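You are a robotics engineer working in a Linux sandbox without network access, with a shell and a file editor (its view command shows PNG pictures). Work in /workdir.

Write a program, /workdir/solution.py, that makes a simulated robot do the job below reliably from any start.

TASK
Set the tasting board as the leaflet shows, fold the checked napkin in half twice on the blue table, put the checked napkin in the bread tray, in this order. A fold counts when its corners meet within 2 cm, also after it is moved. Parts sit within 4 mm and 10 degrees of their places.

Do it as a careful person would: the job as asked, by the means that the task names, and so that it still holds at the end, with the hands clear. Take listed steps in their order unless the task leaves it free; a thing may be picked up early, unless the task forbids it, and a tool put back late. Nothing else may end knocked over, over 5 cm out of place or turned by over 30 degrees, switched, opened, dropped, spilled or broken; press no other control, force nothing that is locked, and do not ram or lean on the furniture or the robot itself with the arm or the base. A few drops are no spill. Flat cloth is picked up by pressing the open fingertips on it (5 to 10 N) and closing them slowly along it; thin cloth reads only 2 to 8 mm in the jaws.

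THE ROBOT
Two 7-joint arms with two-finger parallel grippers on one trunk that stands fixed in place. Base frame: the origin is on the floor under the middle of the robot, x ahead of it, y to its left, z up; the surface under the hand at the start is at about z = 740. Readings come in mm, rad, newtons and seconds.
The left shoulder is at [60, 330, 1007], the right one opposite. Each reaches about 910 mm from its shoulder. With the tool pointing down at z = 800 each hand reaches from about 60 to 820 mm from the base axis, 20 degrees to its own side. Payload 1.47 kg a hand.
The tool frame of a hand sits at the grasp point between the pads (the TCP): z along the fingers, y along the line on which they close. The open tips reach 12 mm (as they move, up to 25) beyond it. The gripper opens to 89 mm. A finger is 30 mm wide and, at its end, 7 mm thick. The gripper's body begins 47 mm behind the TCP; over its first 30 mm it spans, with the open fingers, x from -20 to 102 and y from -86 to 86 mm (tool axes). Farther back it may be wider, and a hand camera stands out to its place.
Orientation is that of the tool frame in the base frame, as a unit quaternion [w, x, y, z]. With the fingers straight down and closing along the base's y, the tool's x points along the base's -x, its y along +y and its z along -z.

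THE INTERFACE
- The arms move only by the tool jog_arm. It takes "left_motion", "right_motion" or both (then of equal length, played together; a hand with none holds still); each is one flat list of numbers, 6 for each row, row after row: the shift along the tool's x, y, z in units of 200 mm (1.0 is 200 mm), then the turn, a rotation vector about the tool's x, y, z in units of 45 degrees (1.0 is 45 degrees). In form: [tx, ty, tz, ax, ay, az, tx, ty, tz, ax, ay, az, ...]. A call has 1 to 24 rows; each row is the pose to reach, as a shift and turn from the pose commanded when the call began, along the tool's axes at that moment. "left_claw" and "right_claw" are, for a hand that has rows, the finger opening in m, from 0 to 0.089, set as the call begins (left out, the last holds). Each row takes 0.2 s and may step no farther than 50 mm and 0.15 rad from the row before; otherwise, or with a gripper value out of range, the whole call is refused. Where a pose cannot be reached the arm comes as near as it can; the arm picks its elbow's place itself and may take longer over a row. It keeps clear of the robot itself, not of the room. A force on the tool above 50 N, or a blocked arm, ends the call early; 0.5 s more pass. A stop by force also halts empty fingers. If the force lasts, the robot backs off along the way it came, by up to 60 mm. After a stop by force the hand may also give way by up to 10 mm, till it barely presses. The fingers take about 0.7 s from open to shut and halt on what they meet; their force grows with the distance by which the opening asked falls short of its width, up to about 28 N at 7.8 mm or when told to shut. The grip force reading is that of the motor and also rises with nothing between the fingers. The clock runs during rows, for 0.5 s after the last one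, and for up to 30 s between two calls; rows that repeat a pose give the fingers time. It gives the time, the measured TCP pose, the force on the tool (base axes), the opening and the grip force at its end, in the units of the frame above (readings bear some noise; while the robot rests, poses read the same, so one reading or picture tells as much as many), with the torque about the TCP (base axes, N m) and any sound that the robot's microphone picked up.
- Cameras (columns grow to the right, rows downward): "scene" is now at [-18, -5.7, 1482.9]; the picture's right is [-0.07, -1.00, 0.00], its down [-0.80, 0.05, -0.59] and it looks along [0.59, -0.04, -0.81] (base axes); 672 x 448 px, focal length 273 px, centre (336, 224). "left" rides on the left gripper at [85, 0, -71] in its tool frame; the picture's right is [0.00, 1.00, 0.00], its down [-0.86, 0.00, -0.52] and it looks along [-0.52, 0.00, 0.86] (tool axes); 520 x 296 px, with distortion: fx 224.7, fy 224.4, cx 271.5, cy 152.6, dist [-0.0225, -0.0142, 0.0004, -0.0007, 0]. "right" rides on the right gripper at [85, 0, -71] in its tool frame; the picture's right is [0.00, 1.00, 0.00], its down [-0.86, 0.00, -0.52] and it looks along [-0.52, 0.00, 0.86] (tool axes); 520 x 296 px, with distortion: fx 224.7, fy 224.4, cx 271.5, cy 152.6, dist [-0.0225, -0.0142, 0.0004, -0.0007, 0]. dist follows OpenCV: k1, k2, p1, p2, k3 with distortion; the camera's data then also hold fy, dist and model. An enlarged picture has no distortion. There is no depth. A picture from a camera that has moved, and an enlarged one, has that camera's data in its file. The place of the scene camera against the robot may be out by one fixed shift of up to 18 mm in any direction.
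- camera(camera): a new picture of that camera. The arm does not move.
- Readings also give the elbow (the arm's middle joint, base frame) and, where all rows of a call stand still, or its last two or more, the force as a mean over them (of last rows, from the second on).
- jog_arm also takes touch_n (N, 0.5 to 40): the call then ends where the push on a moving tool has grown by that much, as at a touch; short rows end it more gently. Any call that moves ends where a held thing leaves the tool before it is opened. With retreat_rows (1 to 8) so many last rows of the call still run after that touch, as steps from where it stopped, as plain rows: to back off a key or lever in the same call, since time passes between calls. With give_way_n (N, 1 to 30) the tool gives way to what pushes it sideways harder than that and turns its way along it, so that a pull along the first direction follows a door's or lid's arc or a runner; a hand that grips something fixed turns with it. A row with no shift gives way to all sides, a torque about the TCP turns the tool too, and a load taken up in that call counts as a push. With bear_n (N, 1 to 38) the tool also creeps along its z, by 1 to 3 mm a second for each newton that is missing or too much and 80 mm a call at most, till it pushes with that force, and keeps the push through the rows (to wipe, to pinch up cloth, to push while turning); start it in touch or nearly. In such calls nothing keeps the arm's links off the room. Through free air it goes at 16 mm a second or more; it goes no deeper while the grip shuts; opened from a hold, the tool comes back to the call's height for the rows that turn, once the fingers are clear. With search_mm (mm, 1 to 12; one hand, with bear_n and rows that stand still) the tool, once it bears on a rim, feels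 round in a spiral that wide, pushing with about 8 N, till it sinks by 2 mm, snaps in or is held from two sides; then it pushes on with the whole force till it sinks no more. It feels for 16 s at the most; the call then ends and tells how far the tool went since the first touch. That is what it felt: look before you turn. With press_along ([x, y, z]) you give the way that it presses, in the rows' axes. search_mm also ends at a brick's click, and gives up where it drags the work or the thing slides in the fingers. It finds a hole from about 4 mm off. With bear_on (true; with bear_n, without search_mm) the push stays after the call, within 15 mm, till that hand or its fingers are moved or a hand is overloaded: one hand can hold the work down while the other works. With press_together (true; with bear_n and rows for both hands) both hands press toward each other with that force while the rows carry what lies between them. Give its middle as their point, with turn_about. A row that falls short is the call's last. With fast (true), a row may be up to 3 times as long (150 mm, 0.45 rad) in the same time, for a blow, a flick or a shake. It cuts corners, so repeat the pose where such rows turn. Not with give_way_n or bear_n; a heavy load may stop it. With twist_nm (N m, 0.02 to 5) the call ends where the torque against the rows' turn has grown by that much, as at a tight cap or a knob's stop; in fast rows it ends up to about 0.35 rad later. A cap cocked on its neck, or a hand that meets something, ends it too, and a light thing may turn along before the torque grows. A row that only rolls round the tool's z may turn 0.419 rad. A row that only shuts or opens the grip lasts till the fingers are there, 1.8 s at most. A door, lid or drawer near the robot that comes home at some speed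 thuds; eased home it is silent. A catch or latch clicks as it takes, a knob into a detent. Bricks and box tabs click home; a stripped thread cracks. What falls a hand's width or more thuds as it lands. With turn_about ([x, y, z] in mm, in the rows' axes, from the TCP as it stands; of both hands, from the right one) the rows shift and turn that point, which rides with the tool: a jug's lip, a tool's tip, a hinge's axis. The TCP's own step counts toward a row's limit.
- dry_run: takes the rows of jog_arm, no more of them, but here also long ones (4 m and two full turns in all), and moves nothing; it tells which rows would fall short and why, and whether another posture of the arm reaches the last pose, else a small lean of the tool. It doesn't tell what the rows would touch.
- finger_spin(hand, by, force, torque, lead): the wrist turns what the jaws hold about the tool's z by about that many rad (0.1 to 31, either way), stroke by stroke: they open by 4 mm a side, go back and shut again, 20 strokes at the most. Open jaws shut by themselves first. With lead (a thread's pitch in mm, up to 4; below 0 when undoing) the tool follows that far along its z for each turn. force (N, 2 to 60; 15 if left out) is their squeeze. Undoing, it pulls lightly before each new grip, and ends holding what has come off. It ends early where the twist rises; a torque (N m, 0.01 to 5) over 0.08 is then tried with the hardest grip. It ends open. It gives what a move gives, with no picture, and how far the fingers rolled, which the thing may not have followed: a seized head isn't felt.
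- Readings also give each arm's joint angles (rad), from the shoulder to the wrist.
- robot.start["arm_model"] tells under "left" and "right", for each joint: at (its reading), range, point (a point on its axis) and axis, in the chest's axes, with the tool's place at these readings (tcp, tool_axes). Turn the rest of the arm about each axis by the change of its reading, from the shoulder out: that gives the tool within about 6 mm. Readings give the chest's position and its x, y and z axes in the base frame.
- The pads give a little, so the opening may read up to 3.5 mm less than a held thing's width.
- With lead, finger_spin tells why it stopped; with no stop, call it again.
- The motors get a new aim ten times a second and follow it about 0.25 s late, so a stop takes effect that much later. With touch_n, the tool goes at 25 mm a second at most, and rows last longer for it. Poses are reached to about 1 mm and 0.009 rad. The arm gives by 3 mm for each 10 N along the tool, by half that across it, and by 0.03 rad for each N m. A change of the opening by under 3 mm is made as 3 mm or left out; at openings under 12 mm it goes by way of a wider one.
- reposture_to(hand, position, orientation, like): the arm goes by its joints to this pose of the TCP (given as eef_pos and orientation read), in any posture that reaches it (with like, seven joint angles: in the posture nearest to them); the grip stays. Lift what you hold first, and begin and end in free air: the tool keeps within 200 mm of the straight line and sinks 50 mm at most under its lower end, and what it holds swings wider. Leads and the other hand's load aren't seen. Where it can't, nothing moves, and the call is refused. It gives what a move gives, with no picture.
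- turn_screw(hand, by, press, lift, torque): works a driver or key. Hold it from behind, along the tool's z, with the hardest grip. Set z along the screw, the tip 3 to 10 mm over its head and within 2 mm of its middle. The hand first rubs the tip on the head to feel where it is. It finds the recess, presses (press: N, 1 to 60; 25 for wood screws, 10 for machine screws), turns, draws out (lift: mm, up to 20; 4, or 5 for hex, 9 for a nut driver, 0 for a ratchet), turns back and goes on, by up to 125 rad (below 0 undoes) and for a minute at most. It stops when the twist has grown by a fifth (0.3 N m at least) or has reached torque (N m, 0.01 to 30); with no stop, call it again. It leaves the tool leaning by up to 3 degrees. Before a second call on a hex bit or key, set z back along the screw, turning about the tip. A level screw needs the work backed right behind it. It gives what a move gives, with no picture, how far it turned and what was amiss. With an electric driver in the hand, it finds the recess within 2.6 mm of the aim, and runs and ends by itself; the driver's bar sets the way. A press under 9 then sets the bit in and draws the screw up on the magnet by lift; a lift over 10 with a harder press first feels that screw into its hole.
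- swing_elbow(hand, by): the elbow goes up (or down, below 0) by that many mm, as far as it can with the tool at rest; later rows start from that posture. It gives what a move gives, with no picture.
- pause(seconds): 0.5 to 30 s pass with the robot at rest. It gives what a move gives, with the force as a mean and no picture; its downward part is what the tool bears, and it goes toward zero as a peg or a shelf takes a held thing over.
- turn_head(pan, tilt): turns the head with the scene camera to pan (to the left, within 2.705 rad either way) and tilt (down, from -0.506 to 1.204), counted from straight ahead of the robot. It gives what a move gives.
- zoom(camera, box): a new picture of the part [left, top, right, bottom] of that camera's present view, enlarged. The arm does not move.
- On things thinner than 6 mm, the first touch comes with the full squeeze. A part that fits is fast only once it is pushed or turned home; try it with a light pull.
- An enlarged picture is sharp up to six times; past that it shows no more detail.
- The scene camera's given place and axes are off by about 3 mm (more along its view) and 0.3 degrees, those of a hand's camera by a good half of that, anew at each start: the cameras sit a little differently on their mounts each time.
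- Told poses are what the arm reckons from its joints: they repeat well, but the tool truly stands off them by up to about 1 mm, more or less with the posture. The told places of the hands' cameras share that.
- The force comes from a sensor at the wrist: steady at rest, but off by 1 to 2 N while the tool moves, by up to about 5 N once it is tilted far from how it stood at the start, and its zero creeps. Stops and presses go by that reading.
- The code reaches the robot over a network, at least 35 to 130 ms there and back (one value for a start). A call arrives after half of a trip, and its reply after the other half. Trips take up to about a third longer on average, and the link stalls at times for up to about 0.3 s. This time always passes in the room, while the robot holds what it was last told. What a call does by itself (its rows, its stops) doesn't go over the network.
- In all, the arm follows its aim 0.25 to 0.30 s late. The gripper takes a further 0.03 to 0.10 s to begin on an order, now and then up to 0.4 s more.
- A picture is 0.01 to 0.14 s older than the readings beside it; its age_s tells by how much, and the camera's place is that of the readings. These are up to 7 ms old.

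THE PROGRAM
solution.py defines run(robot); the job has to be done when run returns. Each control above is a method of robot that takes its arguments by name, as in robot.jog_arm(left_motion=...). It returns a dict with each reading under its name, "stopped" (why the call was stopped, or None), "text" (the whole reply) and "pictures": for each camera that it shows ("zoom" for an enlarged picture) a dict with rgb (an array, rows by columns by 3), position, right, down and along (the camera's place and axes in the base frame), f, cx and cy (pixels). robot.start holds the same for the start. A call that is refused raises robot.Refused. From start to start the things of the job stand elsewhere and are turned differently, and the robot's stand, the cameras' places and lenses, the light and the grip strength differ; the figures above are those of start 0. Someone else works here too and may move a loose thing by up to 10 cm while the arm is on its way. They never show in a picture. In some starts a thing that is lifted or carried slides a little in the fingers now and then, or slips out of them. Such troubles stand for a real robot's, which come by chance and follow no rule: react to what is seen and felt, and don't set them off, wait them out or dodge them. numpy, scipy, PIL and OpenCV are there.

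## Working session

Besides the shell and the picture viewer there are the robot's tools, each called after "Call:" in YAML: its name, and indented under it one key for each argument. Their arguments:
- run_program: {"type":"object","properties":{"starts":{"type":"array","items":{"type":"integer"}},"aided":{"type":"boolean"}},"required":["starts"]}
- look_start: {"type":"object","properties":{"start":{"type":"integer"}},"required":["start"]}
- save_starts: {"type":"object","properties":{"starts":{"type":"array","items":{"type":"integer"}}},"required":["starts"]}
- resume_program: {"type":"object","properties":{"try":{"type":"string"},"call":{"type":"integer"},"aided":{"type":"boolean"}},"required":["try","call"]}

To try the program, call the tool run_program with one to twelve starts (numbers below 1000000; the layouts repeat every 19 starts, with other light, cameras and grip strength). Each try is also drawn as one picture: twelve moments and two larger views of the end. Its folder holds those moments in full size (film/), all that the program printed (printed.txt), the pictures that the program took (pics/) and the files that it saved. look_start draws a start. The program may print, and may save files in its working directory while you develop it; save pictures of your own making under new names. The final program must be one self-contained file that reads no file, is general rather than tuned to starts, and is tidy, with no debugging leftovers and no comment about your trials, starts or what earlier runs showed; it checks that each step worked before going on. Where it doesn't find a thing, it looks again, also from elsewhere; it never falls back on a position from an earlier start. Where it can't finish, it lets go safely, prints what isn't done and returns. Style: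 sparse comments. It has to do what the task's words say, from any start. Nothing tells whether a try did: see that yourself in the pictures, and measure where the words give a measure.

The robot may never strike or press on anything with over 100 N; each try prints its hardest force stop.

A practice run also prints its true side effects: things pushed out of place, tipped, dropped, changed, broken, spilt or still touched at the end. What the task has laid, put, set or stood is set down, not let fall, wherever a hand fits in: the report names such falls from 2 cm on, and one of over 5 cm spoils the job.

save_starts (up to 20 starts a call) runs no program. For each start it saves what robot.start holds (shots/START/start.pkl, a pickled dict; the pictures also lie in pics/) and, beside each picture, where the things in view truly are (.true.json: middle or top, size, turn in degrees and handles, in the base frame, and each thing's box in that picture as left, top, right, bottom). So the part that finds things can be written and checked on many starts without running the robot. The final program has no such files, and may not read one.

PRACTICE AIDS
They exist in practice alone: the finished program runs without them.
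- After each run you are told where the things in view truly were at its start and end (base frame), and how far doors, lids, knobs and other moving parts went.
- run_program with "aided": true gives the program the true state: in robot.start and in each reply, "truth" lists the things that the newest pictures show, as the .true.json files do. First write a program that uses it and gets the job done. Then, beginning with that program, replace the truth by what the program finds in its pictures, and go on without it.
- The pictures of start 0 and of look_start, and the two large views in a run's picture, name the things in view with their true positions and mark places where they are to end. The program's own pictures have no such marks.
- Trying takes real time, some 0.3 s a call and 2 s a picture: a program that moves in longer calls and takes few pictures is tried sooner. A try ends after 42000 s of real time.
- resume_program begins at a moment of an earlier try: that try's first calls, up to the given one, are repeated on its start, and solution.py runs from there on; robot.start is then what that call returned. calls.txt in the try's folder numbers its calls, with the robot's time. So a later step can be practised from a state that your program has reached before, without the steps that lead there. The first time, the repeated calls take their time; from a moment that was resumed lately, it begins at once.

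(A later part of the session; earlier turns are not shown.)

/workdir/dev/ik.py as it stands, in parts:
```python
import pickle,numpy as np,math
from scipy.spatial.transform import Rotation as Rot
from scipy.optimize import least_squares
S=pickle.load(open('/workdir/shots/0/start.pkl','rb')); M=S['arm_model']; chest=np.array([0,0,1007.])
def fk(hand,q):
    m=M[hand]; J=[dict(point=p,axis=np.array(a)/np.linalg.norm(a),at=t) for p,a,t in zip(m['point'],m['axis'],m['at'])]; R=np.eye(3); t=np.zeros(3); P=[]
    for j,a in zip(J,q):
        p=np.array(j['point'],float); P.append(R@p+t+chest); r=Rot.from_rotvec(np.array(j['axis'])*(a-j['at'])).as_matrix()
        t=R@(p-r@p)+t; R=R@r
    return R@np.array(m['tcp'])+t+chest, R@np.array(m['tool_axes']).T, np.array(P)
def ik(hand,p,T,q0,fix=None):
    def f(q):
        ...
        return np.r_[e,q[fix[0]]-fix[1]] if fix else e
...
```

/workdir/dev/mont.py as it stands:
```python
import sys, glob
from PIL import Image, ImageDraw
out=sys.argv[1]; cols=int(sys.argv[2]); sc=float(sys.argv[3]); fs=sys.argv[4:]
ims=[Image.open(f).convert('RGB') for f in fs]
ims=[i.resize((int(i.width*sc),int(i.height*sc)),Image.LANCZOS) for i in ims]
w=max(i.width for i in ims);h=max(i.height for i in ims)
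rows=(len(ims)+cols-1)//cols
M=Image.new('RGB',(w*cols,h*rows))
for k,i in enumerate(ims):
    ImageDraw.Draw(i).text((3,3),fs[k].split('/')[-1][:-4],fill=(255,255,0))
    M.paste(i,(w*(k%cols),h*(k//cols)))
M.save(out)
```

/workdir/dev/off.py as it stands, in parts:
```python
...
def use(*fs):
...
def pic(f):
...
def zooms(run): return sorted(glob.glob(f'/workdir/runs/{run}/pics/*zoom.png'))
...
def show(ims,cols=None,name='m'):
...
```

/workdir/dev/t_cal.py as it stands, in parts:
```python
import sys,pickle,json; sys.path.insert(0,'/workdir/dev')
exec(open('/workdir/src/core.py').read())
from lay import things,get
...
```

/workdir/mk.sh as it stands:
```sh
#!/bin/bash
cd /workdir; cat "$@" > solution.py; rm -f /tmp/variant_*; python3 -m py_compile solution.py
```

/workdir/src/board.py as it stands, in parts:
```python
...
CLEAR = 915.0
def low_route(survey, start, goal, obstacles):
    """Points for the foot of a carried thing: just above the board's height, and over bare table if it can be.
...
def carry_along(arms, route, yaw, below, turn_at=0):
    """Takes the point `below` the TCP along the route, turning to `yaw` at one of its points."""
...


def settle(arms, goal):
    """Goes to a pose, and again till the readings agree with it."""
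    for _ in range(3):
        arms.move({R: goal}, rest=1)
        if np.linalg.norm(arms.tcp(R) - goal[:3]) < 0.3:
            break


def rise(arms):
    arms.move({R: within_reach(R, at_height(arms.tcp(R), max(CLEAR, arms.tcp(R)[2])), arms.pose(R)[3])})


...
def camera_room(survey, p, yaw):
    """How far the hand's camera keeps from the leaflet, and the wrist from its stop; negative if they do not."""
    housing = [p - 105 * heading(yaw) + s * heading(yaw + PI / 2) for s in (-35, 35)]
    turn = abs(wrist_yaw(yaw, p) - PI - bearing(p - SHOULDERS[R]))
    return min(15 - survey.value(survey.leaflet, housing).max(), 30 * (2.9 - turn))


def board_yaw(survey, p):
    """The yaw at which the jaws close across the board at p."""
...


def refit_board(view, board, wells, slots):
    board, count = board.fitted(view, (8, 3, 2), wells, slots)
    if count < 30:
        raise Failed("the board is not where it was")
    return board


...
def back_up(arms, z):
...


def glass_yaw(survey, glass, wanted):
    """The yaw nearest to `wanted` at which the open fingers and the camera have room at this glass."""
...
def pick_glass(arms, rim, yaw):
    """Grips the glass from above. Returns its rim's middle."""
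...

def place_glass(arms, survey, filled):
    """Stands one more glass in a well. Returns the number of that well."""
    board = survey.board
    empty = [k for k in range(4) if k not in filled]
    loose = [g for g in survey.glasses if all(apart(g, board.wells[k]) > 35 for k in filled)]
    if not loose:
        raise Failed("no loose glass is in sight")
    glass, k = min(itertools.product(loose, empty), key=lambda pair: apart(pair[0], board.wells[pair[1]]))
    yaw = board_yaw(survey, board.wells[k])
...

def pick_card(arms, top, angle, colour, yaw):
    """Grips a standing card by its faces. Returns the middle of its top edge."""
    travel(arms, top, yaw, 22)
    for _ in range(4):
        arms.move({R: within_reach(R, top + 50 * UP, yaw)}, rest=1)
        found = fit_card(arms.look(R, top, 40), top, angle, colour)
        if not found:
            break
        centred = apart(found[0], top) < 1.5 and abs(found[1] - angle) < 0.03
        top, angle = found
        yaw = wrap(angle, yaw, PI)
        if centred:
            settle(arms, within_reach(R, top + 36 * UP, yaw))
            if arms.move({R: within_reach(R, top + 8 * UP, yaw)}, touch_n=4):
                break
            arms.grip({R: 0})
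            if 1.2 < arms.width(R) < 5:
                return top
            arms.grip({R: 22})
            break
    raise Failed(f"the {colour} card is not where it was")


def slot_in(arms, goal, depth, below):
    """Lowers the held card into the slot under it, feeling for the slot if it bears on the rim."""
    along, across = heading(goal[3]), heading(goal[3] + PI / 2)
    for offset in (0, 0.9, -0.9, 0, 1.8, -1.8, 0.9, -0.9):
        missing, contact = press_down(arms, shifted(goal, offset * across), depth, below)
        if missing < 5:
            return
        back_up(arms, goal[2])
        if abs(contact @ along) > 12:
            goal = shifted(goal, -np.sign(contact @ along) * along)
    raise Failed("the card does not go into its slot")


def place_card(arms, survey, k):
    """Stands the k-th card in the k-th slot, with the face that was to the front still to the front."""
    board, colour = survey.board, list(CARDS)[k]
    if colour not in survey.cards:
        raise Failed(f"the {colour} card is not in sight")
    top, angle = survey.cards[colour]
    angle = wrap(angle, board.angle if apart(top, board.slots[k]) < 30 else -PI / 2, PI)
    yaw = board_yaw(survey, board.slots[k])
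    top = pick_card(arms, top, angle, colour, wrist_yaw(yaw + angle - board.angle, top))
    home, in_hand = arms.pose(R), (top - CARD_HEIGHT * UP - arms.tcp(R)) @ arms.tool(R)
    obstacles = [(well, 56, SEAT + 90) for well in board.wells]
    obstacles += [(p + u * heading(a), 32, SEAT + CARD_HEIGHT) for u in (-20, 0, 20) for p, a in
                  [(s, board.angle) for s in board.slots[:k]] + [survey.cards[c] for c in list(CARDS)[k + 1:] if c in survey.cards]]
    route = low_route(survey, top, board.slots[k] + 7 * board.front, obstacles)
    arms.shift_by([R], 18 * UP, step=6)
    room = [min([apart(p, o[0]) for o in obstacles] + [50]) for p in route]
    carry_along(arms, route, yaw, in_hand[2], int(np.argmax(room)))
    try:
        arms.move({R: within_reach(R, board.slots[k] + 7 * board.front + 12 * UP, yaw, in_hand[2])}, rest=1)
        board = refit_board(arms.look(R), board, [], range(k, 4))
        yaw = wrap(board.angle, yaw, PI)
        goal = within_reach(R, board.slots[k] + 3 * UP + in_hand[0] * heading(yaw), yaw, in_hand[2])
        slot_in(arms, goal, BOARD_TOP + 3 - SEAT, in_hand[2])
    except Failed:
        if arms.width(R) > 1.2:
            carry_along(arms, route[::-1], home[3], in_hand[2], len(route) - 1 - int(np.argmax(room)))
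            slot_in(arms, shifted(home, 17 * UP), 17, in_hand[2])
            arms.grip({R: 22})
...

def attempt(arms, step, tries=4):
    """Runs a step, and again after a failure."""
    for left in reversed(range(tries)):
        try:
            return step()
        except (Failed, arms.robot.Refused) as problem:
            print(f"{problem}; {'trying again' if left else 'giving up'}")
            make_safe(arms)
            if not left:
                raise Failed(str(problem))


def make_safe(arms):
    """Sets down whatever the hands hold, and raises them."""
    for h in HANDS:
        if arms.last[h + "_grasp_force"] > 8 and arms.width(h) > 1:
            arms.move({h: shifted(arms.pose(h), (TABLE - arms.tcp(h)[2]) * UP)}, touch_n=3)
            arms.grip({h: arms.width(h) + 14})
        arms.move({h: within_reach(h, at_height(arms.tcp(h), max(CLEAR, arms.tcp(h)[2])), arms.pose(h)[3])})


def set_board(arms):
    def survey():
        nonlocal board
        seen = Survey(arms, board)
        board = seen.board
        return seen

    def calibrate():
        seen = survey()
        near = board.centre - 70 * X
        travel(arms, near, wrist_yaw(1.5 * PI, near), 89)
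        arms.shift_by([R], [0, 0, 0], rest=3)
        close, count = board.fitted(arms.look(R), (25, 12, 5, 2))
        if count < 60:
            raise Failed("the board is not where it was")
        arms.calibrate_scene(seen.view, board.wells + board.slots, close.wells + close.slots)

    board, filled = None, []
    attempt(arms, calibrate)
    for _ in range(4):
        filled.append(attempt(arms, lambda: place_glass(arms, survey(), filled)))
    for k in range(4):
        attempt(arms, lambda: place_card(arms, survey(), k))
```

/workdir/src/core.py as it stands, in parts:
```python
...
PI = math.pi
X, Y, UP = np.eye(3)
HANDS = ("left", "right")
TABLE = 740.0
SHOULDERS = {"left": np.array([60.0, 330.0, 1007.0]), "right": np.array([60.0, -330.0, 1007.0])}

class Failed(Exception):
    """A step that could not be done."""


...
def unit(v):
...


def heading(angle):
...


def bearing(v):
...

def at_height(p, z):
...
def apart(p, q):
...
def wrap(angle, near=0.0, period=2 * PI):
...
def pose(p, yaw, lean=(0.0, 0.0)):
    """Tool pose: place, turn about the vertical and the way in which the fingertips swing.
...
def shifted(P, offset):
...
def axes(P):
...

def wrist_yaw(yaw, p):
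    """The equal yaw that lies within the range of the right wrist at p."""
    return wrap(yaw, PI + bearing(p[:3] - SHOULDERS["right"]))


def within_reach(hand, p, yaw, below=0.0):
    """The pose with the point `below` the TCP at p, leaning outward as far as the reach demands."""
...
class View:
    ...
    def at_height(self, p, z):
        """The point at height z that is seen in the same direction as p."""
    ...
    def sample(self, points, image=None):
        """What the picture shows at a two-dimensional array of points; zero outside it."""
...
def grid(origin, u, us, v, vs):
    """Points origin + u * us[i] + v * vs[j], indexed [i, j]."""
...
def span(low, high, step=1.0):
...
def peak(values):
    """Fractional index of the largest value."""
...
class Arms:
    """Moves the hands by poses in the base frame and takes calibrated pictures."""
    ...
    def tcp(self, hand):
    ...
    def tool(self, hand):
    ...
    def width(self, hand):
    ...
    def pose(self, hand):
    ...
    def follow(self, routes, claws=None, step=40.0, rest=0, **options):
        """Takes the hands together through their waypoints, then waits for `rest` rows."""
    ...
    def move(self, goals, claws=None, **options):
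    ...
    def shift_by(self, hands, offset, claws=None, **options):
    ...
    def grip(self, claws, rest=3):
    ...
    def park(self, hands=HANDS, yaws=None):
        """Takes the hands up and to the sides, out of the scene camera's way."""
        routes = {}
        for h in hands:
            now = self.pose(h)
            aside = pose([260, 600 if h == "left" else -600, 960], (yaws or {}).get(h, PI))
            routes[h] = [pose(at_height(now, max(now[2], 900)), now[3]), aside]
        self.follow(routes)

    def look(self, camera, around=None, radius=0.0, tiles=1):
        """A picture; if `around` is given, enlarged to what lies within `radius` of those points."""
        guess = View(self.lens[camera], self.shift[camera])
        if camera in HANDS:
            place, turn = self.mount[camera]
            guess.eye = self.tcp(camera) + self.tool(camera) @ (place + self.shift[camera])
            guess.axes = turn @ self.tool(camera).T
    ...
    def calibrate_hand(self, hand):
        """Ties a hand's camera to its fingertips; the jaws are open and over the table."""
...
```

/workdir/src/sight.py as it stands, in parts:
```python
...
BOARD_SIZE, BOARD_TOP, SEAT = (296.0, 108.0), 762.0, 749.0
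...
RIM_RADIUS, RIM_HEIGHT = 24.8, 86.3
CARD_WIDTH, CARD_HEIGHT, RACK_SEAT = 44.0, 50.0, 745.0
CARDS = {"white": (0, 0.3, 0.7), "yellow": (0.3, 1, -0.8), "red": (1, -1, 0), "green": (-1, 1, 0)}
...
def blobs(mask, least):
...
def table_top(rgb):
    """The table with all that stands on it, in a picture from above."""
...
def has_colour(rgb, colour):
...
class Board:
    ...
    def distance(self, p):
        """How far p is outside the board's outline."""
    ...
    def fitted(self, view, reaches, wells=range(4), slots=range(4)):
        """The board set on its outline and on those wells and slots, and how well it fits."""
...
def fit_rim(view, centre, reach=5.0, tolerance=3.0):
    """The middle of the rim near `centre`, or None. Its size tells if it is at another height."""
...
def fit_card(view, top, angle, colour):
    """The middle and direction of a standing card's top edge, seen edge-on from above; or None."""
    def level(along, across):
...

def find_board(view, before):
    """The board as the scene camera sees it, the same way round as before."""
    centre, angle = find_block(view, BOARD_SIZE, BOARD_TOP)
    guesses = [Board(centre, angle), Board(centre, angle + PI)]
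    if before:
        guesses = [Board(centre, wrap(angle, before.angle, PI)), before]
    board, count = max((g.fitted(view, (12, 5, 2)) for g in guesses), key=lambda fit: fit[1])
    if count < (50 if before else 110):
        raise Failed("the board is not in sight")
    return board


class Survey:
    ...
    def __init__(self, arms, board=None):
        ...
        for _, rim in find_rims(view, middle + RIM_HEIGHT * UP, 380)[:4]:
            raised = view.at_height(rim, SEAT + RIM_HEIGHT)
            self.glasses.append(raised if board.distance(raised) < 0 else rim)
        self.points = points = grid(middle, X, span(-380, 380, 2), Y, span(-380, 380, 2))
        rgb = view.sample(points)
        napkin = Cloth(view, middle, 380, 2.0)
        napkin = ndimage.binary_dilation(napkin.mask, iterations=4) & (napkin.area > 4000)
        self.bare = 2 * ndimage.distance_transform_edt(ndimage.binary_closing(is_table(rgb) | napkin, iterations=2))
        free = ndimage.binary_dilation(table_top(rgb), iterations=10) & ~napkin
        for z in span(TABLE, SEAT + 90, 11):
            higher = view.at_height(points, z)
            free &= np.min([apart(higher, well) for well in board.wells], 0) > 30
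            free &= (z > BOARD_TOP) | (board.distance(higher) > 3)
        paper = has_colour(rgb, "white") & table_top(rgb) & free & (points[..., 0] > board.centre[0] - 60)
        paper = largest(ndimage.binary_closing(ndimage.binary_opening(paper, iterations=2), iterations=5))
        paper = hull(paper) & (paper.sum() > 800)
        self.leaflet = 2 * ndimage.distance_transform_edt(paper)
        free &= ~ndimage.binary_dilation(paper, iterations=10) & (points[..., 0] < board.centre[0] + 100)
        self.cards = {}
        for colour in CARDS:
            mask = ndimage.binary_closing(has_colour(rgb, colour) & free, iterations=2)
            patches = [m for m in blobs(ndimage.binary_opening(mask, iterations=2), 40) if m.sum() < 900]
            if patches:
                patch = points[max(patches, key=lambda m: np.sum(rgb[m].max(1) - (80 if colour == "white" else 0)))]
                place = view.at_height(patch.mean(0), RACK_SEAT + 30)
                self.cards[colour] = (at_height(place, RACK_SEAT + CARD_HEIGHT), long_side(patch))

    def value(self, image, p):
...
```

Call:
run_program:
  starts: [6]

```text
start 6: the program ran to its end; ended at 19 s after 13 calls; force stops 0; side effects: none; picture: runs/058_start6/film.png
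truly, at the start (base frame, mm): beer tasting board middle [534.0, -564.0, 751.0], turned -7.0 degrees; tasting glass middle [562.0, -429.0, 784.0], turned 4.0 degrees; wheat beer card middle [320.0, -458.0, 770.0], turned -90.0 degrees; tasting glass middle [243.0, -266.0, 784.0], turned -96.0 degrees; pale beer card middle [320.0, -326.0, 770.0], turned -90.0 degrees; tasting glass middle [271.0, -533.0, 784.0], turned 89.0 degrees; amber beer card middle [320.0, -524.0, 770.0], turned -90.0 degrees; tasting glass middle [387.0, -284.0, 784.0], turned -137.0 degrees; hoppy beer card middle [320.0, -392.0, 770.0], turned -90.0 degrees; checked napkin middle [438.0, -51.0, 740.0], its own corners [[256.0, 139.0, 741.0], [251.0, -223.0, 741.0], [611.0, -235.0, 741.0], [616.0, 128.0, 741.0]], 100% lying open; blue table top [595.0, -80.0, 740.0], turned -90.0 degrees; bread tray top [493.0, 343.0, 745.0], turned -83.0 degrees; bread tray middle [493.0, 343.0, 755.0], turned -83.0 degrees
truly, at the end (base frame, mm): beer tasting board middle [534.0, -564.0, 751.0], turned -7.0 degrees; tasting glass middle [562.0, -429.0, 784.0], turned 4.0 degrees; wheat beer card middle [320.0, -458.0, 770.0], turned -90.0 degrees; tasting glass middle [243.0, -266.0, 784.0], turned -96.0 degrees; pale beer card middle [320.0, -326.0, 770.0], turned -90.0 degrees; tasting glass middle [271.0, -533.0, 784.0], turned 89.0 degrees; amber beer card middle [320.0, -524.0, 770.0], turned -90.0 degrees; tasting glass middle [387.0, -284.0, 784.0], turned -137.0 degrees; hoppy beer card middle [320.0, -392.0, 770.0], turned -90.0 degrees; checked napkin middle [438.0, -51.0, 740.0], its own corners [[256.0, 139.0, 741.0], [251.0, -223.0, 741.0], [611.0, -235.0, 741.0], [616.0, 128.0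, 741.0]], 100% lying open; blue table top [595.0, -80.0, 740.0], turned -90.0 degrees; bread tray top [493.0, 343.0, 745.0], turned -83.0 degrees; leaflet middle [834.0, -398.0, 873.0], turned -91.0 degrees; bread tray middle [493.0, 343.0, 755.0], turned -83.0 degrees; domed lid middle [570.0, 785.0, 748.0], turned -90.0 degrees
11.1 [[-0.32, -0.53, -0.55, 2.48, -0.29, 1.14, -0.68], [-0.22, -0.56, -0.62, 2.48, -0.35, 1.16, -2.19]] [ 260.1 -600.3  959.9]
13.7 [[0.02, -0.68, -0.82, 2.46, -0.5, 1.23, -0.49], [0.12, -0.75, -0.88, 2.46, -0.58, 1.28, -1.98]] [ 260.5 -600.4  960.1]
16.0 [[0.3, -0.93, -0.98, 2.44, -0.73, 1.4, -0.28], [0.33, -0.95, -0.98, 2.43, -0.75, 1.43, -1.82]] [ 260.2 -600.3  960.6]
[ 1.35 -0.19 -1.47  2.21 -0.23  0.96 -1.55]
{'stopped': None, 'text': 'every row is in reach', 'every row is in reach': '', 'pictures': {}}
```

```bash
cd /workdir && ls runs/058_start6/pics/*.png && python3 dev/mont.py pics/m.png 3 0.7 runs/058_start6/pics/00[1-9]_scene.png runs/058_start6/pics/01*_scene.png 2>&1 | tail -1
```

```text
runs/058_start6/pics/000_left.png
runs/058_start6/pics/000_right.png
runs/058_start6/pics/000_scene.png
runs/058_start6/pics/007_scene.png
runs/058_start6/pics/010_scene.png
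runs/058_start6/pics/013_scene.png
```

View /workdir/pics/m.png

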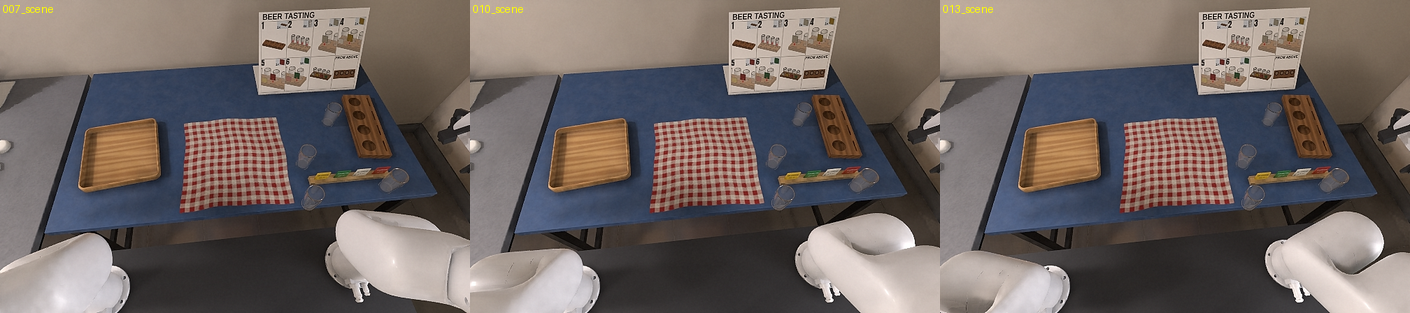

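```bash
cd /workdir
python3 - <<'E'
p='src/core.py'; s=open(p).read()
s=s.replace('''

class Failed(''','''
ELBOW_OUT = [-0.25, -0.55, -0.6, 2.48, -0.33, 1.15]


class Failed(''',1).replace('}\n\nELBOW_OUT','}\nELBOW_OUT')
s=s.replace('''        self.follow(routes)

    def look''','''        self.follow(routes)
        for h in hands:
            joints = list(self.last[h + "_joint angles"])
            if abs(joints[0] - ELBOW_OUT[0]) > 0.3:
                self.last = self.robot.reposture_to(hand=h, position=self.last[h + "_eef_pos"], like=ELBOW_OUT + joints[6:],
                                                    orientation=self.last[h + "_orientation"])

    def look''')
s=s.replace('''def wrist_yaw(yaw, p):
    """The equal yaw that lies within the range of the right wrist at p."""
    return wrap(yaw, PI + bearing(p[:3] - SHOULDERS["right"]))''','''def middle_yaw(p):
    """The yaw in the middle of the right wrist's range at p."""
    return PI + 0.2 + bearing(p[:3] - SHOULDERS["right"])


def wrist_yaw(yaw, p):
    return wrap(yaw, middle_yaw(p))''')
open(p,'w').write(s)
p='src/board.py'; s=open(p).read()
s=s.replace('''    turn = abs(wrist_yaw(yaw, p) - PI - bearing(p - SHOULDERS[R]))
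    return min(15 - survey.value(survey.leaflet, housing).max(), 30 * (2.9 - turn))''','''    return min(15 - survey.value(survey.leaflet, housing).max() / 2, 100 * (2.75 - abs(wrap(yaw - middle_yaw(p)))))''')
s=s.replace("if count < 30:\n        raise Failed(\"the board is not where it was\")\n    return board","if count < 45:\n        raise Failed(\"the board is not where it was\")\n    return board")
i=s.index("def place_glass("); j=s.index("def pick_card(")
s=s[:i]+'''def seat_glass(arms, goal, below):
    """Lowers the held glass into the well under it, moving away from wherever it bears on the rim."""
    for _ in range(7):
        missing, contact = press_down(arms, goal, BOARD_TOP + 4 - SEAT, below)
        if missing < 2:
            return
        back_up(arms, goal[2])
        goal = shifted(goal, -unit(contact) * (1.5 if missing < 8 else 2.5))
    raise Failed("the glass does not go into its well")


def place_glass(arms, survey, filled):
    """Stands one more glass in a well. Returns the number of that well."""
    board = survey.board
    empty = [k for k in range(4) if k not in filled]
    loose = [g for g in survey.glasses if all(apart(g, board.wells[k]) > 35 for k in filled)]
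    if not loose:
        raise Failed("no loose glass is in sight")
    glass, k = min(itertools.product(loose, empty), key=lambda pair: apart(pair[0], board.wells[pair[1]]))
    yaw = board_yaw(survey, board.wells[k])
    rim = pick_glass(arms, glass, glass_yaw(survey, glass, yaw))
    gripped = (rim - arms.tcp(R)) @ arms.tool(R)
    first_seen = rim_in_hand(arms, arms.look(R), gripped)
    others = [g for g in loose if g is not glass] + [board.wells[j] for j in filled]
    obstacles = [(g, 80, SEAT + 90) for g in others]
    obstacles += [(top + u * heading(angle), 36, top[2]) for top, angle in survey.cards.values() for u in (-20, 0, 20)]
    route = low_route(survey, rim, board.wells[k], obstacles)
    edge = max(1, int(np.argmax([board.distance(p) < 45 for p in route])))
    held, way_back = gripped, route[:0]
    try:
        for leg in (route[:edge], route[edge:]):
            room = [min([apart(p, g) for g in others] + [80]) for p in leg]
            carry_along(arms, leg, yaw, held[2] + RIM_HEIGHT, int(np.argmax(room)))
            way_back = np.vstack([leg[::-1], way_back])
            arms.shift_by([R], [0, 0, 0])
            view = arms.look(R)
            held = gripped + rim_in_hand(arms, view, first_seen) - first_seen
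            board = refit_board(view, board, empty, range(4))
        below = held[2] + RIM_HEIGHT
        goal = within_reach(R, board.wells[k] + 4 * UP + held[0] * heading(yaw), wrap(board.angle, yaw, PI), below)
        seat_glass(arms, goal, below)
    except Failed:
        if len(way_back) and arms.width(R) > 46:
            carry_along(arms, way_back, arms.pose(R)[3], held[2] + RIM_HEIGHT)
        raise
    arms.grip({R: 66})
    arms.move({R: shifted(arms.pose(R), 62 * UP)}, rest=1)
    expected = at_height(board.wells[k], SEAT + RIM_HEIGHT)
    rim = fit_rim(arms.look(R, expected, 40), expected, 7, 5)
    if rim is None or np.linalg.norm(rim - expected) > 4.5:
        raise Failed("the glass does not stand in its well")
    return k


'''+s[j:]
i=s.index("def make_safe("); j=s.index("def set_board(")
s=s[:i]+'''def make_safe(arms):
    """Sets down whatever the hands hold, and raises them."""
    for h in HANDS:
        if arms.last[h + "_grasp_force"] > 8 and arms.width(h) > 1:
            if arms.move({h: shifted(arms.pose(h), (TABLE + 15 - arms.tcp(h)[2]) * UP)}, touch_n=3):
                arms.grip({h: min(arms.width(h) + 14, 89)})
        arms.shift_by([h], max(CLEAR - arms.tcp(h)[2], 0) * UP, give_way_n=25)


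'''+s[j:]
open(p,'w').write(s)
E
cat > dev/m_board.py <<'E'


_pd = press_down
def press_down(arms, goal, depth, below):
    m, c = _pd(arms, goal, depth, below)
    print(f'[{m:.1f} {c[0]:.0f},{c[1]:.0f}]' if m > 2 else '.', end=''); return m, c
_rh = rim_in_hand
def rim_in_hand(arms, view, e):
    r = _rh(arms, view, e)
    if np.abs(r - e).max() > 2.5: print('rim', (r - e).round(1), end='')
    return r
COUNTS=[]
_rb = refit_board
def refit_board(view, board, wells, slots):
    COUNTS.append(int(board.fitted(view, (8, 3, 2), wells, slots)[1])); return _rb(view, board, wells, slots)
def run(robot):
    arms = Arms(robot)
    try:
        arms.calibrate_hand(R); arms.park(['left'])
        set_board(arms); arms.park([R]); print('DONE')
    except (Failed, robot.Refused) as e: print('FAILED', e)
    print(COUNTS)
E
./mk.sh src/core.py src/cloth.py src/sight.py src/board.py dev/m_board.py
```

```text
(no output)
```

Call:
run_program:
  starts: [0,13,6]

```text
start 0: the program ran to its end; ended at 421 s after 331 calls; force stops 0; side effects: none; picture: runs/059_start0/film.png
truly, at the start (base frame, mm): beer tasting board middle [652.0, -414.0, 751.0], turned -76.0 degrees; tasting glass middle [509.0, -237.0, 784.0], turned 14.0 degrees; wheat beer card middle [370.0, -408.0, 770.0], turned -90.0 degrees; tasting glass middle [485.0, -345.0, 784.0], turned -122.0 degrees; pale beer card middle [370.0, -275.0, 770.0], turned -90.0 degrees; tasting glass middle [328.0, -417.0, 784.0], turned -3.0 degrees; amber beer card middle [370.0, -474.0, 770.0], turned -90.0 degrees; tasting glass middle [508.0, -478.0, 784.0], turned 24.0 degrees; hoppy beer card middle [370.0, -342.0, 770.0], turned -90.0 degrees; checked napkin middle [516.0, 5.0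, 740.0], its own corners [[325.0, 186.0, 741.0], [338.0, -176.0, 741.0], [698.0, -170.0, 741.0], [685.0, 193.0, 741.0]], 100% lying open; blue table top [645.0, -30.0, 740.0], turned -90.0 degrees; bread tray top [602.0, 366.0, 745.0], turned -98.0 degrees; leaflet middle [867.0, -378.0, 873.0], turned -86.0 degrees
truly, at the end (base frame, mm): beer tasting board middle [653.0, -414.0, 751.0], turned -76.0 degrees; tasting glass middle [643.0, -305.0, 793.0], turned 15.0 degrees; wheat beer card middle [589.0, -320.0, 774.0], turned -76.0 degrees; tasting glass middle [662.0, -375.0, 793.0], turned -122.0 degrees; pale beer card middle [606.0, -389.0, 774.0], turned -77.0 degrees; tasting glass middle [694.0, -514.0, 793.0], turned 97.0 degrees; amber beer card middle [371.0, -475.0, 770.0], turned -90.0 degrees; tasting glass middle [678.0, -446.0, 793.0], turned 24.0 degrees; hoppy beer card middle [370.0, -342.0, 770.0], turned -90.0 degrees; checked napkin middle [516.0, 5.0, 740.0], its own corners [[325.0, 186.0, 741.0], [338.0, -176.0, 741.0], [698.0, -170.0, 741.0], [685.0, 193.0, 741.0]], 100% lying open; blue table top [645.0, -30.0, 740.0], turned -90.0 degrees; bread tray top [602.0, 366.0, 745.0], turned -98.0 degrees; domed lid middle [530.0, 835.0, 748.0], turned -90.0 degrees
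....[12.6 -5,-5][4.3 -67,-10][12.8 4,-14].[2.2 36,42]the board is not where it was; trying again
.the board is not where it was; trying again
[2.9 -16,10]the board is not where it was; trying again
[11.0 14,-21][11.1 4,-13][2.5 26,16]the board is not where it was; giving up
FAILED the board is not where it was
[83, 109, 149, 147, 123, 102, 121, 85, 64, 53, 43, 26, 35, 42]

start 13: the program ran to its end; ended at 789 s after 545 calls; force stops 0; side effects: none; picture: runs/059_start13/film.png
truly, at the start (base frame, mm): beer tasting board middle [720.0, -357.0, 751.0], turned 90.0 degrees; tasting glass middle [601.0, -241.0, 784.0], turned 94.0 degrees; wheat beer card middle [420.0, -308.0, 770.0], turned -90.0 degrees; tasting glass middle [556.0, -419.0, 784.0], turned 150.0 degrees; pale beer card middle [420.0, -175.0, 770.0], turned -90.0 degrees; tasting glass middle [369.0, -139.0, 784.0], turned 109.0 degrees; amber beer card middle [420.0, -374.0, 770.0], turned -90.0 degrees; tasting glass middle [541.0, -335.0, 784.0], turned 166.0 degrees; hoppy beer card middle [420.0, -242.0, 770.0], turned -90.0 degrees; checked napkin middle [585.0, 50.0, 740.0], its own corners [[402.0, 240.0, 741.0], [399.0, -123.0, 741.0], [759.0, -133.0, 741.0], [762.0, 230.0, 741.0]], 100% lying open; blue table top [695.0, 70.0, 740.0], turned -90.0 degrees; bread tray top [612.0, 435.0, 745.0], turned -103.0 degrees
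truly, at the end (base frame, mm): beer tasting board middle [721.0, -358.0, 751.0], turned 90.0 degrees; tasting glass middle [704.0, -251.0, 793.0], turned 93.0 degrees; wheat beer card middle [762.0, -467.0, 774.0], turned 90.0 degrees; tasting glass middle [706.0, -394.0, 793.0], turned 150.0 degrees; pale beer card middle [447.0, -177.0, 765.0], turned 72.0 degrees; tasting glass middle [704.0, -466.0, 793.0], turned 98.0 degrees; amber beer card middle [420.0, -374.0, 770.0], turned -90.0 degrees; tasting glass middle [705.0, -321.0, 793.0], turned 165.0 degrees; hoppy beer card middle [420.0, -242.0, 770.0], turned -90.0 degrees; checked napkin middle [585.0, 50.0, 740.0], its own corners [[402.0, 240.0, 741.0], [399.0, -123.0, 741.0], [759.0, -133.0, 741.0], [762.0, 230.0, 741.0]], 100% lying open; blue table top [695.0, 70.0, 740.0], turned -90.0 degrees; bread tray top [612.0, 435.0, 745.0], turned -103.0 degrees; bread tray middle [612.0, 435.0, 755.0], turned -103.0 degrees
....[12.9 -2,-42][13.2 -1,13][13.0 11,14][13.0 10,24][12.8 -6,24][13.0 -3,-13][12.9 8,21][12.9 -15,-26].the card does not go into its slot; trying again
[13.1 -15,8][13.3 13,4][13.0 -24,-67][13.0 2,40][12.9 -7,-41].an arm was stopped: stopped in row 7 (right hand): the held thing left the tool; the commanded pose is now the measured one; trying again
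[20.3 -44,357][20.1 33,143][19.9 -86,412][19.6 45,36][19.5 -76,107][19.4 -100,62][19.2 -12,342][19.1 27,253].the card does not go into its slot; trying again
[17.8 19,-206][17.5 -68,84][17.7 125,92][17.2 112,141][17.3 -47,102][17.0 -19,141][17.0 -32,88][17.0 -44,-62].the card does not go into its slot; trying again
[17.8 49,-168][17.1 -48,271][16.9 151,-9][17.1 -86,41][17.0 62,120][16.8 -100,47][16.8 118,126][16.7 72,85][3.4 57,48]the card does not go into its slot; giving up
FAILED the card does not go into its slot
[105, 99, 139, 131, 105, 115, 103, 91, 77, 78, 76, 71, 75]

start 6: the program ran to its end; ended at 330 s after 246 calls; force stops 0; side effects: none; picture: runs/059_start6/film.png
truly, at the start (base frame, mm): beer tasting board middle [534.0, -564.0, 751.0], turned -7.0 degrees; tasting glass middle [562.0, -429.0, 784.0], turned 4.0 degrees; wheat beer card middle [320.0, -458.0, 770.0], turned -90.0 degrees; tasting glass middle [243.0, -266.0, 784.0], turned -96.0 degrees; pale beer card middle [320.0, -326.0, 770.0], turned -90.0 degrees; tasting glass middle [271.0, -533.0, 784.0], turned 89.0 degrees; amber beer card middle [320.0, -524.0, 770.0], turned -90.0 degrees; tasting glass middle [387.0, -284.0, 784.0], turned -137.0 degrees; hoppy beer card middle [320.0, -392.0, 770.0], turned -90.0 degrees; checked napkin middle [438.0, -51.0, 740.0], its own corners [[256.0, 139.0, 741.0], [251.0, -223.0, 741.0], [611.0, -235.0, 741.0], [616.0, 128.0, 741.0]], 100% lying open; blue table top [595.0, -80.0, 740.0], turned -90.0 degrees; bread tray top [493.0, 343.0, 745.0], turned -83.0 degrees; bread tray middle [493.0, 343.0, 755.0], turned -83.0 degrees
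truly, at the end (base frame, mm): beer tasting board middle [534.0, -564.0, 751.0], turned -7.0 degrees; tasting glass middle [572.0, -552.0, 793.0], turned 4.0 degrees; wheat beer card middle [422.0, -589.0, 774.0], turned -8.0 degrees; tasting glass middle [644.0, -562.0, 793.0], turned -96.0 degrees; pale beer card middle [320.0, -326.0, 770.0], turned -90.0 degrees; tasting glass middle [430.0, -533.0, 793.0], turned 120.0 degrees; amber beer card middle [320.0, -524.0, 770.0], turned -90.0 degrees; tasting glass middle [501.0, -544.0, 793.0], turned -138.0 degrees; hoppy beer card middle [320.0, -392.0, 770.0], turned -90.0 degrees; checked napkin middle [438.0, -51.0, 740.0], its own corners [[256.0, 139.0, 741.0], [251.0, -223.0, 741.0], [611.0, -235.0, 741.0], [616.0, 128.0, 741.0]], 100% lying open; blue table top [595.0, -80.0, 740.0], turned -90.0 degrees; bread tray top [493.0, 343.0, 745.0], turned -83.0 degrees; bread tray middle [493.0, 343.0, 755.0], turned -83.0 degrees; domed lid middle [570.0, 785.0, 748.0], turned -90.0 degrees
.the board is not where it was; trying again
an arm was stopped: stopped in row 13 (right hand): the held thing left the tool; the commanded pose is now the measured one; trying again
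...the white card is not where it was; trying again
[13.2 27,3][12.9 -15,4].the white card does not stand in its slot; trying again
the white card is not where it was; trying again
the white card is not where it was; giving up
FAILED the white card is not where it was
[164, 111, 42, 47, 109, 126, 99, 122, 81, 58]
```

```bash
cd /workdir && for r in 059_start0 059_start13 059_start6; do ls runs/$r/pics/*_right.png | sed 's/.*\///; s/_right.png//' | tr '\n' ' '; echo; done; python3 dev/mont.py pics/m.png 3 1 $(ls runs/059_start0/pics/*_right.png | tail -6| head -3) $(ls runs/059_start13/pics/*_right.png | tail -5 | head -4) $(ls runs/059_start6/pics/*_right.png | tail -2)
```

```text
000 017 033 036 040 064 068 071 097 100 104 129 136 139 172 210 248 282 315 348 
000 016 032 035 039 064 067 071 096 100 103 130 136 140 175 264 356 446 534 
000 017 033 036 040 064 068 090 109 113 116 138 142 145 170 175 178 226 
```

View /workdir/pics/m.png

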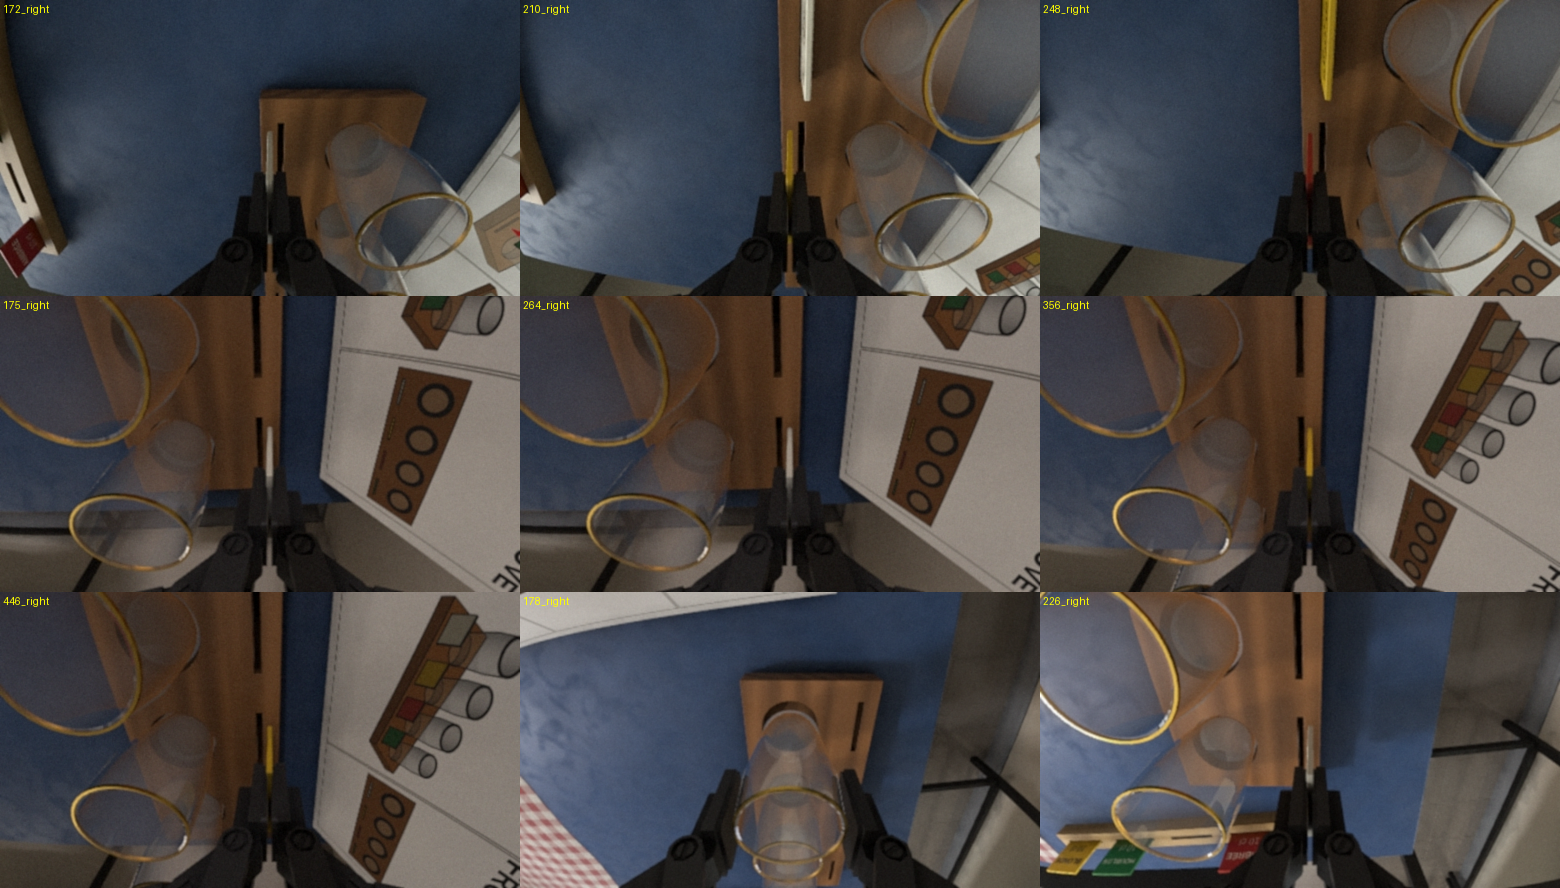

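```bash
cd /workdir && python3 - <<'E'
import sys; sys.path.insert(0,'dev')
from off import *
use('core','cloth','sight')
F=[f for f in zooms('059_start6') if pic(f)['position'][2]<1400 and int(f[-12:-9])>185]
print([f[-12:-9] for f in F])
G=[f for f in zooms('059_start13') if pic(f)['position'][2]<1400 and int(f[-12:-9])>300]
print([f[-12:-9] for f in G])
show([view(f,'right').rgb*1.2 for f in F[:6]+G[:3]],3)
E
```

```text
['187', '200', '215', '248', '261', '263', '279', '281']
['304', '316', '318', '341', '343', '431', '433', '520', '522']
```

View /workdir/pics/m.png

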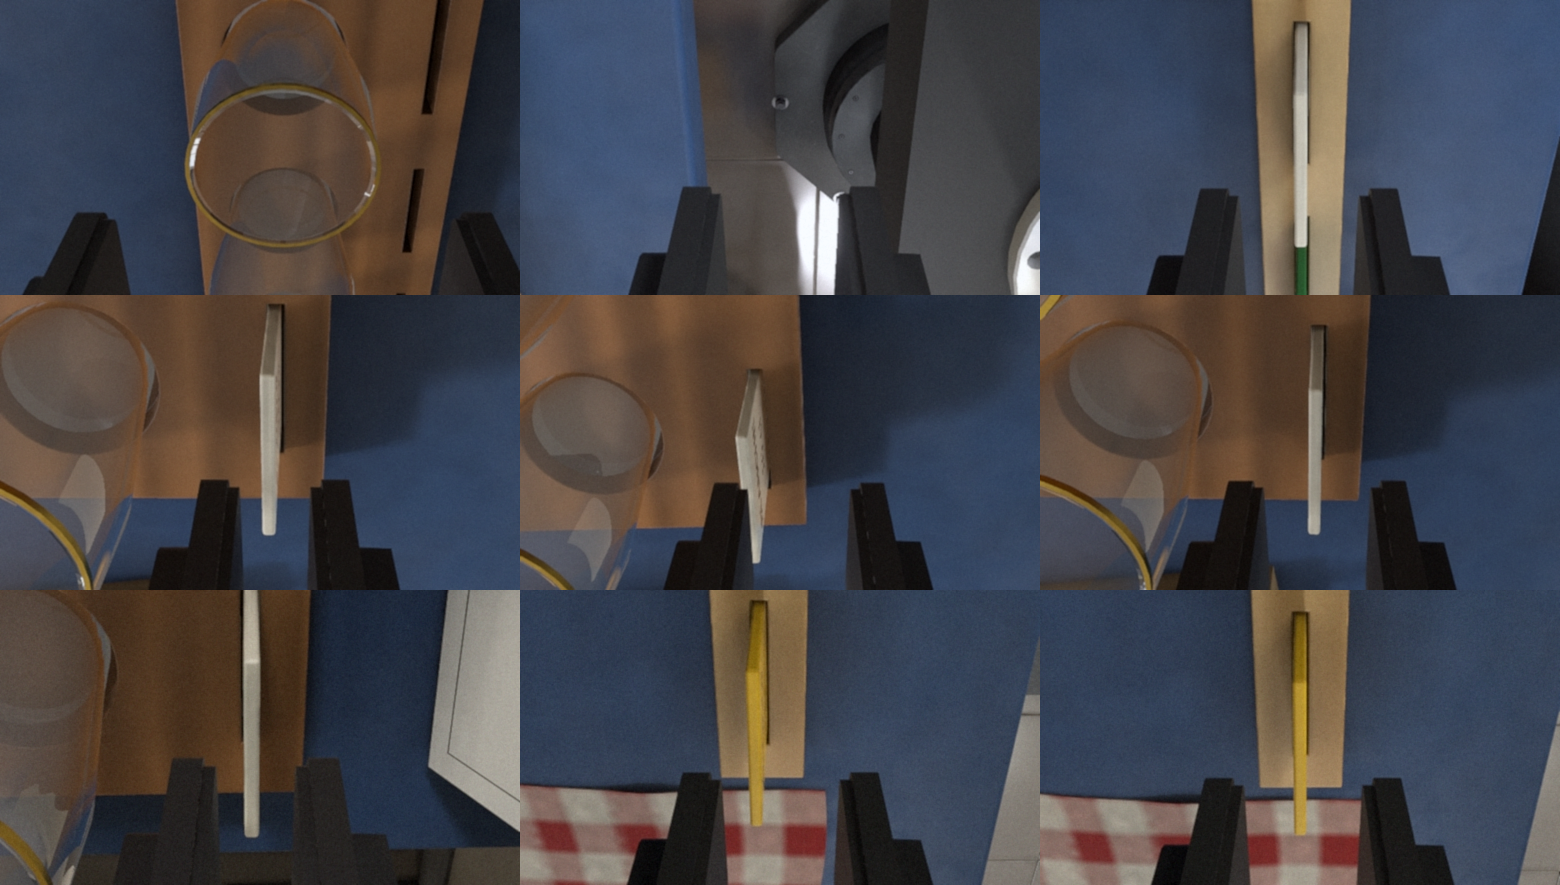

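```bash
cd /workdir
python3 - <<'E'
p='src/sight.py'; s=open(p).read()
s=s.replace('''        free = ndimage.binary_dilation(table_top(rgb), iterations=10) & ~napkin
''','''        table, free = table_top(rgb), ~napkin
''')
s=s.replace('''paper = has_colour(rgb, "white") & table_top(rgb) & free''','''paper = has_colour(rgb, "white") & table & free''')
s=s.replace('''            patches = [m for m in blobs(ndimage.binary_opening(mask, iterations=2), 40) if m.sum() < 900]
''','''            patches = [m for m in blobs(ndimage.binary_opening(mask, iterations=2), 40)
                       if m.sum() < 900 and table[m].all()]
''')
s=s.replace('''def find_board(''','''def stripe_end(view, p, along, level):
    """The two corners at the end of a narrow level stripe that runs back from near p."""
    across, us, vs = np.cross(UP, along), span(-16, 10, 0.2), span(-4.6, 4.6, 0.2)
    image = level(view.sample(grid(p, along, us, across, vs)))
    rise = ndimage.gaussian_filter1d(image[10:45].mean(0), 1.5, order=1)
    sides = np.array([peak(rise), peak(-rise)])
    middle = round(sides.mean())
    if not 10 < sides[1] - sides[0] < 28:
        return None
    end = peak(-ndimage.gaussian_filter1d(image[:, middle - 3:middle + 4].mean(1), 2, order=1))
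    return p + (us[0] + 0.2 * end) * along + (vs[0] + 0.2 * sides[:, None]) * across


def way_to_slot(view, foot, slot, along):
    """The shift that takes a card from beside a slot into it, by the ends that face the camera."""
    def unlike_wood(rgb):
        tint = np.log((rgb[..., ::2] + 6) / (rgb[..., 1:2] + 6))
        return np.linalg.norm(tint - np.median(tint, (0, 1)), axis=2)

    card = stripe_end(view, foot + CARD_WIDTH / 2 * along, along, unlike_wood)
    gap = stripe_end(view, slot + (CARD_WIDTH / 2 + 1) * along, along, lambda rgb: -rgb.sum(2))
    if card is None or gap is None:
        return slot - foot
    near, far = sorted(gap, key=lambda p: apart(p, foot))
    return near + 2.25 * unit(far - near) - along - card.mean(0)


def find_board(''')
open(p,'w').write(s)
p='src/board.py'; s=open(p).read()
i=s.index("def settle("); j=s.index("def rise(")
s=s[:i]+'''def settle(arms, goal, below=0.0):
    """Goes to a pose, and on till the readings put the point `below` the TCP in its place."""
    arms.move({R: goal}, rest=1)
    for _ in range(3):
        error = goal[:3] - arms.tcp(R) + below * (axes(goal) - arms.tool(R))[:, 2]
        if np.linalg.norm(error) < 0.25:
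            break
        arms.shift_by([R], error, rest=1)


'''+s[j:]
s=s.replace('''    settle(arms, goal)
    force, torque = arms.force(R), arms.torque(R)
    arms.move({R: shifted(goal, (depth + 8) * axes(goal)[:, 2])}, touch_n=2.5, step=4)
    arms.move({R: arms.pose(R)}, rest=4, bear_n=4)''','''    settle(arms, goal, below)
    force, torque = arms.force(R), arms.torque(R)
    arms.shift_by([R], (depth + 8) * axes(goal)[:, 2], touch_n=2.5, step=4)
    arms.shift_by([R], [0, 0, 0], rest=4, bear_n=4)''')
s=s.replace("if count < 45:","if count < 20 + 5 * len(wells):")
i=s.index("def slot_in("); j=s.index("def attempt(")
s=s[:i]+'''def slot_in(arms, goal, depth, below):
    """Lowers the held card into the slot under it, feeling for the slot if it bears on the rim."""
    along, across = heading(goal[3]), heading(goal[3] + PI / 2)
    for u, v in ((0, 0), (0, 0.8), (0, -0.8), (1.3, 0), (-1.3, 0), (1.3, 1), (-1.3, 1), (1.3, -1), (-1.3, -1)):
        if press_down(arms, shifted(goal, u * along + v * across), depth, below)[0] < 5:
            return
        back_up(arms, goal[2])
    raise Failed("the card does not go into its slot")


def insert_card(arms, board, k, yaw, below):
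    """Stands the held card on the wood beside its slot, looks, and moves it over into the slot."""
    arms.move({R: within_reach(R, board.slots[k] + 7 * board.front + 14 * UP, yaw, below)}, rest=1)
    board = refit_board(arms.look(R), board, [], range(k, 4))
    yaw, foot = wrap(board.angle, yaw, PI), board.slots[k] + 7 * board.front
    below += press_down(arms, within_reach(R, foot + 12 * UP, yaw, below), 12, below)[0]
    foot = at_height(arms.tcp(R) + below * arms.tool(R)[:, 2], BOARD_TOP)
    view = arms.look(R, foot - 20 * heading(yaw), 22)
    way = way_to_slot(view, foot, board.slots[k], -heading(yaw))
    goal = shifted(arms.pose(R), way + 3.5 * UP)
    back_up(arms, goal[2])
    slot_in(arms, goal, BOARD_TOP + 2.5 - SEAT, below)
    return board


def place_card(arms, survey, k):
    """Stands the k-th card in the k-th slot, with the face that was to the front still to the front."""
    board, colour = survey.board, list(CARDS)[k]
    if colour not in survey.cards:
        raise Failed(f"the {colour} card is not in sight")
    top, angle = survey.cards[colour]
    angle = wrap(angle, -PI / 2, PI)
    yaw = board_yaw(survey, board.slots[k])
    top = pick_card(arms, top, angle, colour, wrist_yaw(yaw + angle - board.angle, top))
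    home, below = arms.pose(R), arms.tcp(R)[2] - top[2] + CARD_HEIGHT
    obstacles = [(well, 56, SEAT + 90) for well in board.wells]
    obstacles += [(p + u * heading(a), 32, SEAT + CARD_HEIGHT) for u in (-20, 0, 20) for p, a in
                  [(s, board.angle) for s in board.slots[:k]] + [survey.cards[c] for c in list(CARDS)[k + 1:] if c in survey.cards]]
    route = low_route(survey, top, board.slots[k] + 7 * board.front, obstacles)
    arms.shift_by([R], 18 * UP, step=6)
    room = [min([apart(p, o[0]) for o in obstacles] + [50]) for p in route]
    carry_along(arms, route, yaw, below, int(np.argmax(room)))
    try:
        board = insert_card(arms, board, k, yaw, below)
    except Failed:
        if arms.width(R) > 1.2:
            carry_along(arms, route[::-1], home[3], below, len(route) - 1 - int(np.argmax(room)))
            slot_in(arms, shifted(home, 17 * UP), 17, below)
            arms.grip({R: 22})
        raise
    arms.grip({R: 13})
    arms.shift_by([R], 44 * UP, rest=1)
    expected = at_height(board.slots[k], SEAT + CARD_HEIGHT)
    found = fit_card(arms.look(R, expected, 35), expected, board.angle, colour)
    if not found or apart(found[0], expected) > 10:
        raise Failed(f"the {colour} card does not stand in its slot")


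'''+s[j:]
open(p,'w').write(s)
E
python3 - <<'E'
p='/workdir/dev/m_board.py'; s=open(p).read()
s=s.replace("def run(","""_ws = way_to_slot
def way_to_slot(view, foot, slot, along):
    w = _ws(view, foot, slot, along); e = w - slot + foot
    print(f'<{e@along:.1f},{e@np.cross(UP,along):.1f}>', end=''); return w
def run(""")
s=s.replace("if m > 2 else","if abs(m) > 2 else")
open(p,'w').write(s)
E
./mk.sh src/core.py src/cloth.py src/sight.py src/board.py dev/m_board.py
```

```text
(no output)
```

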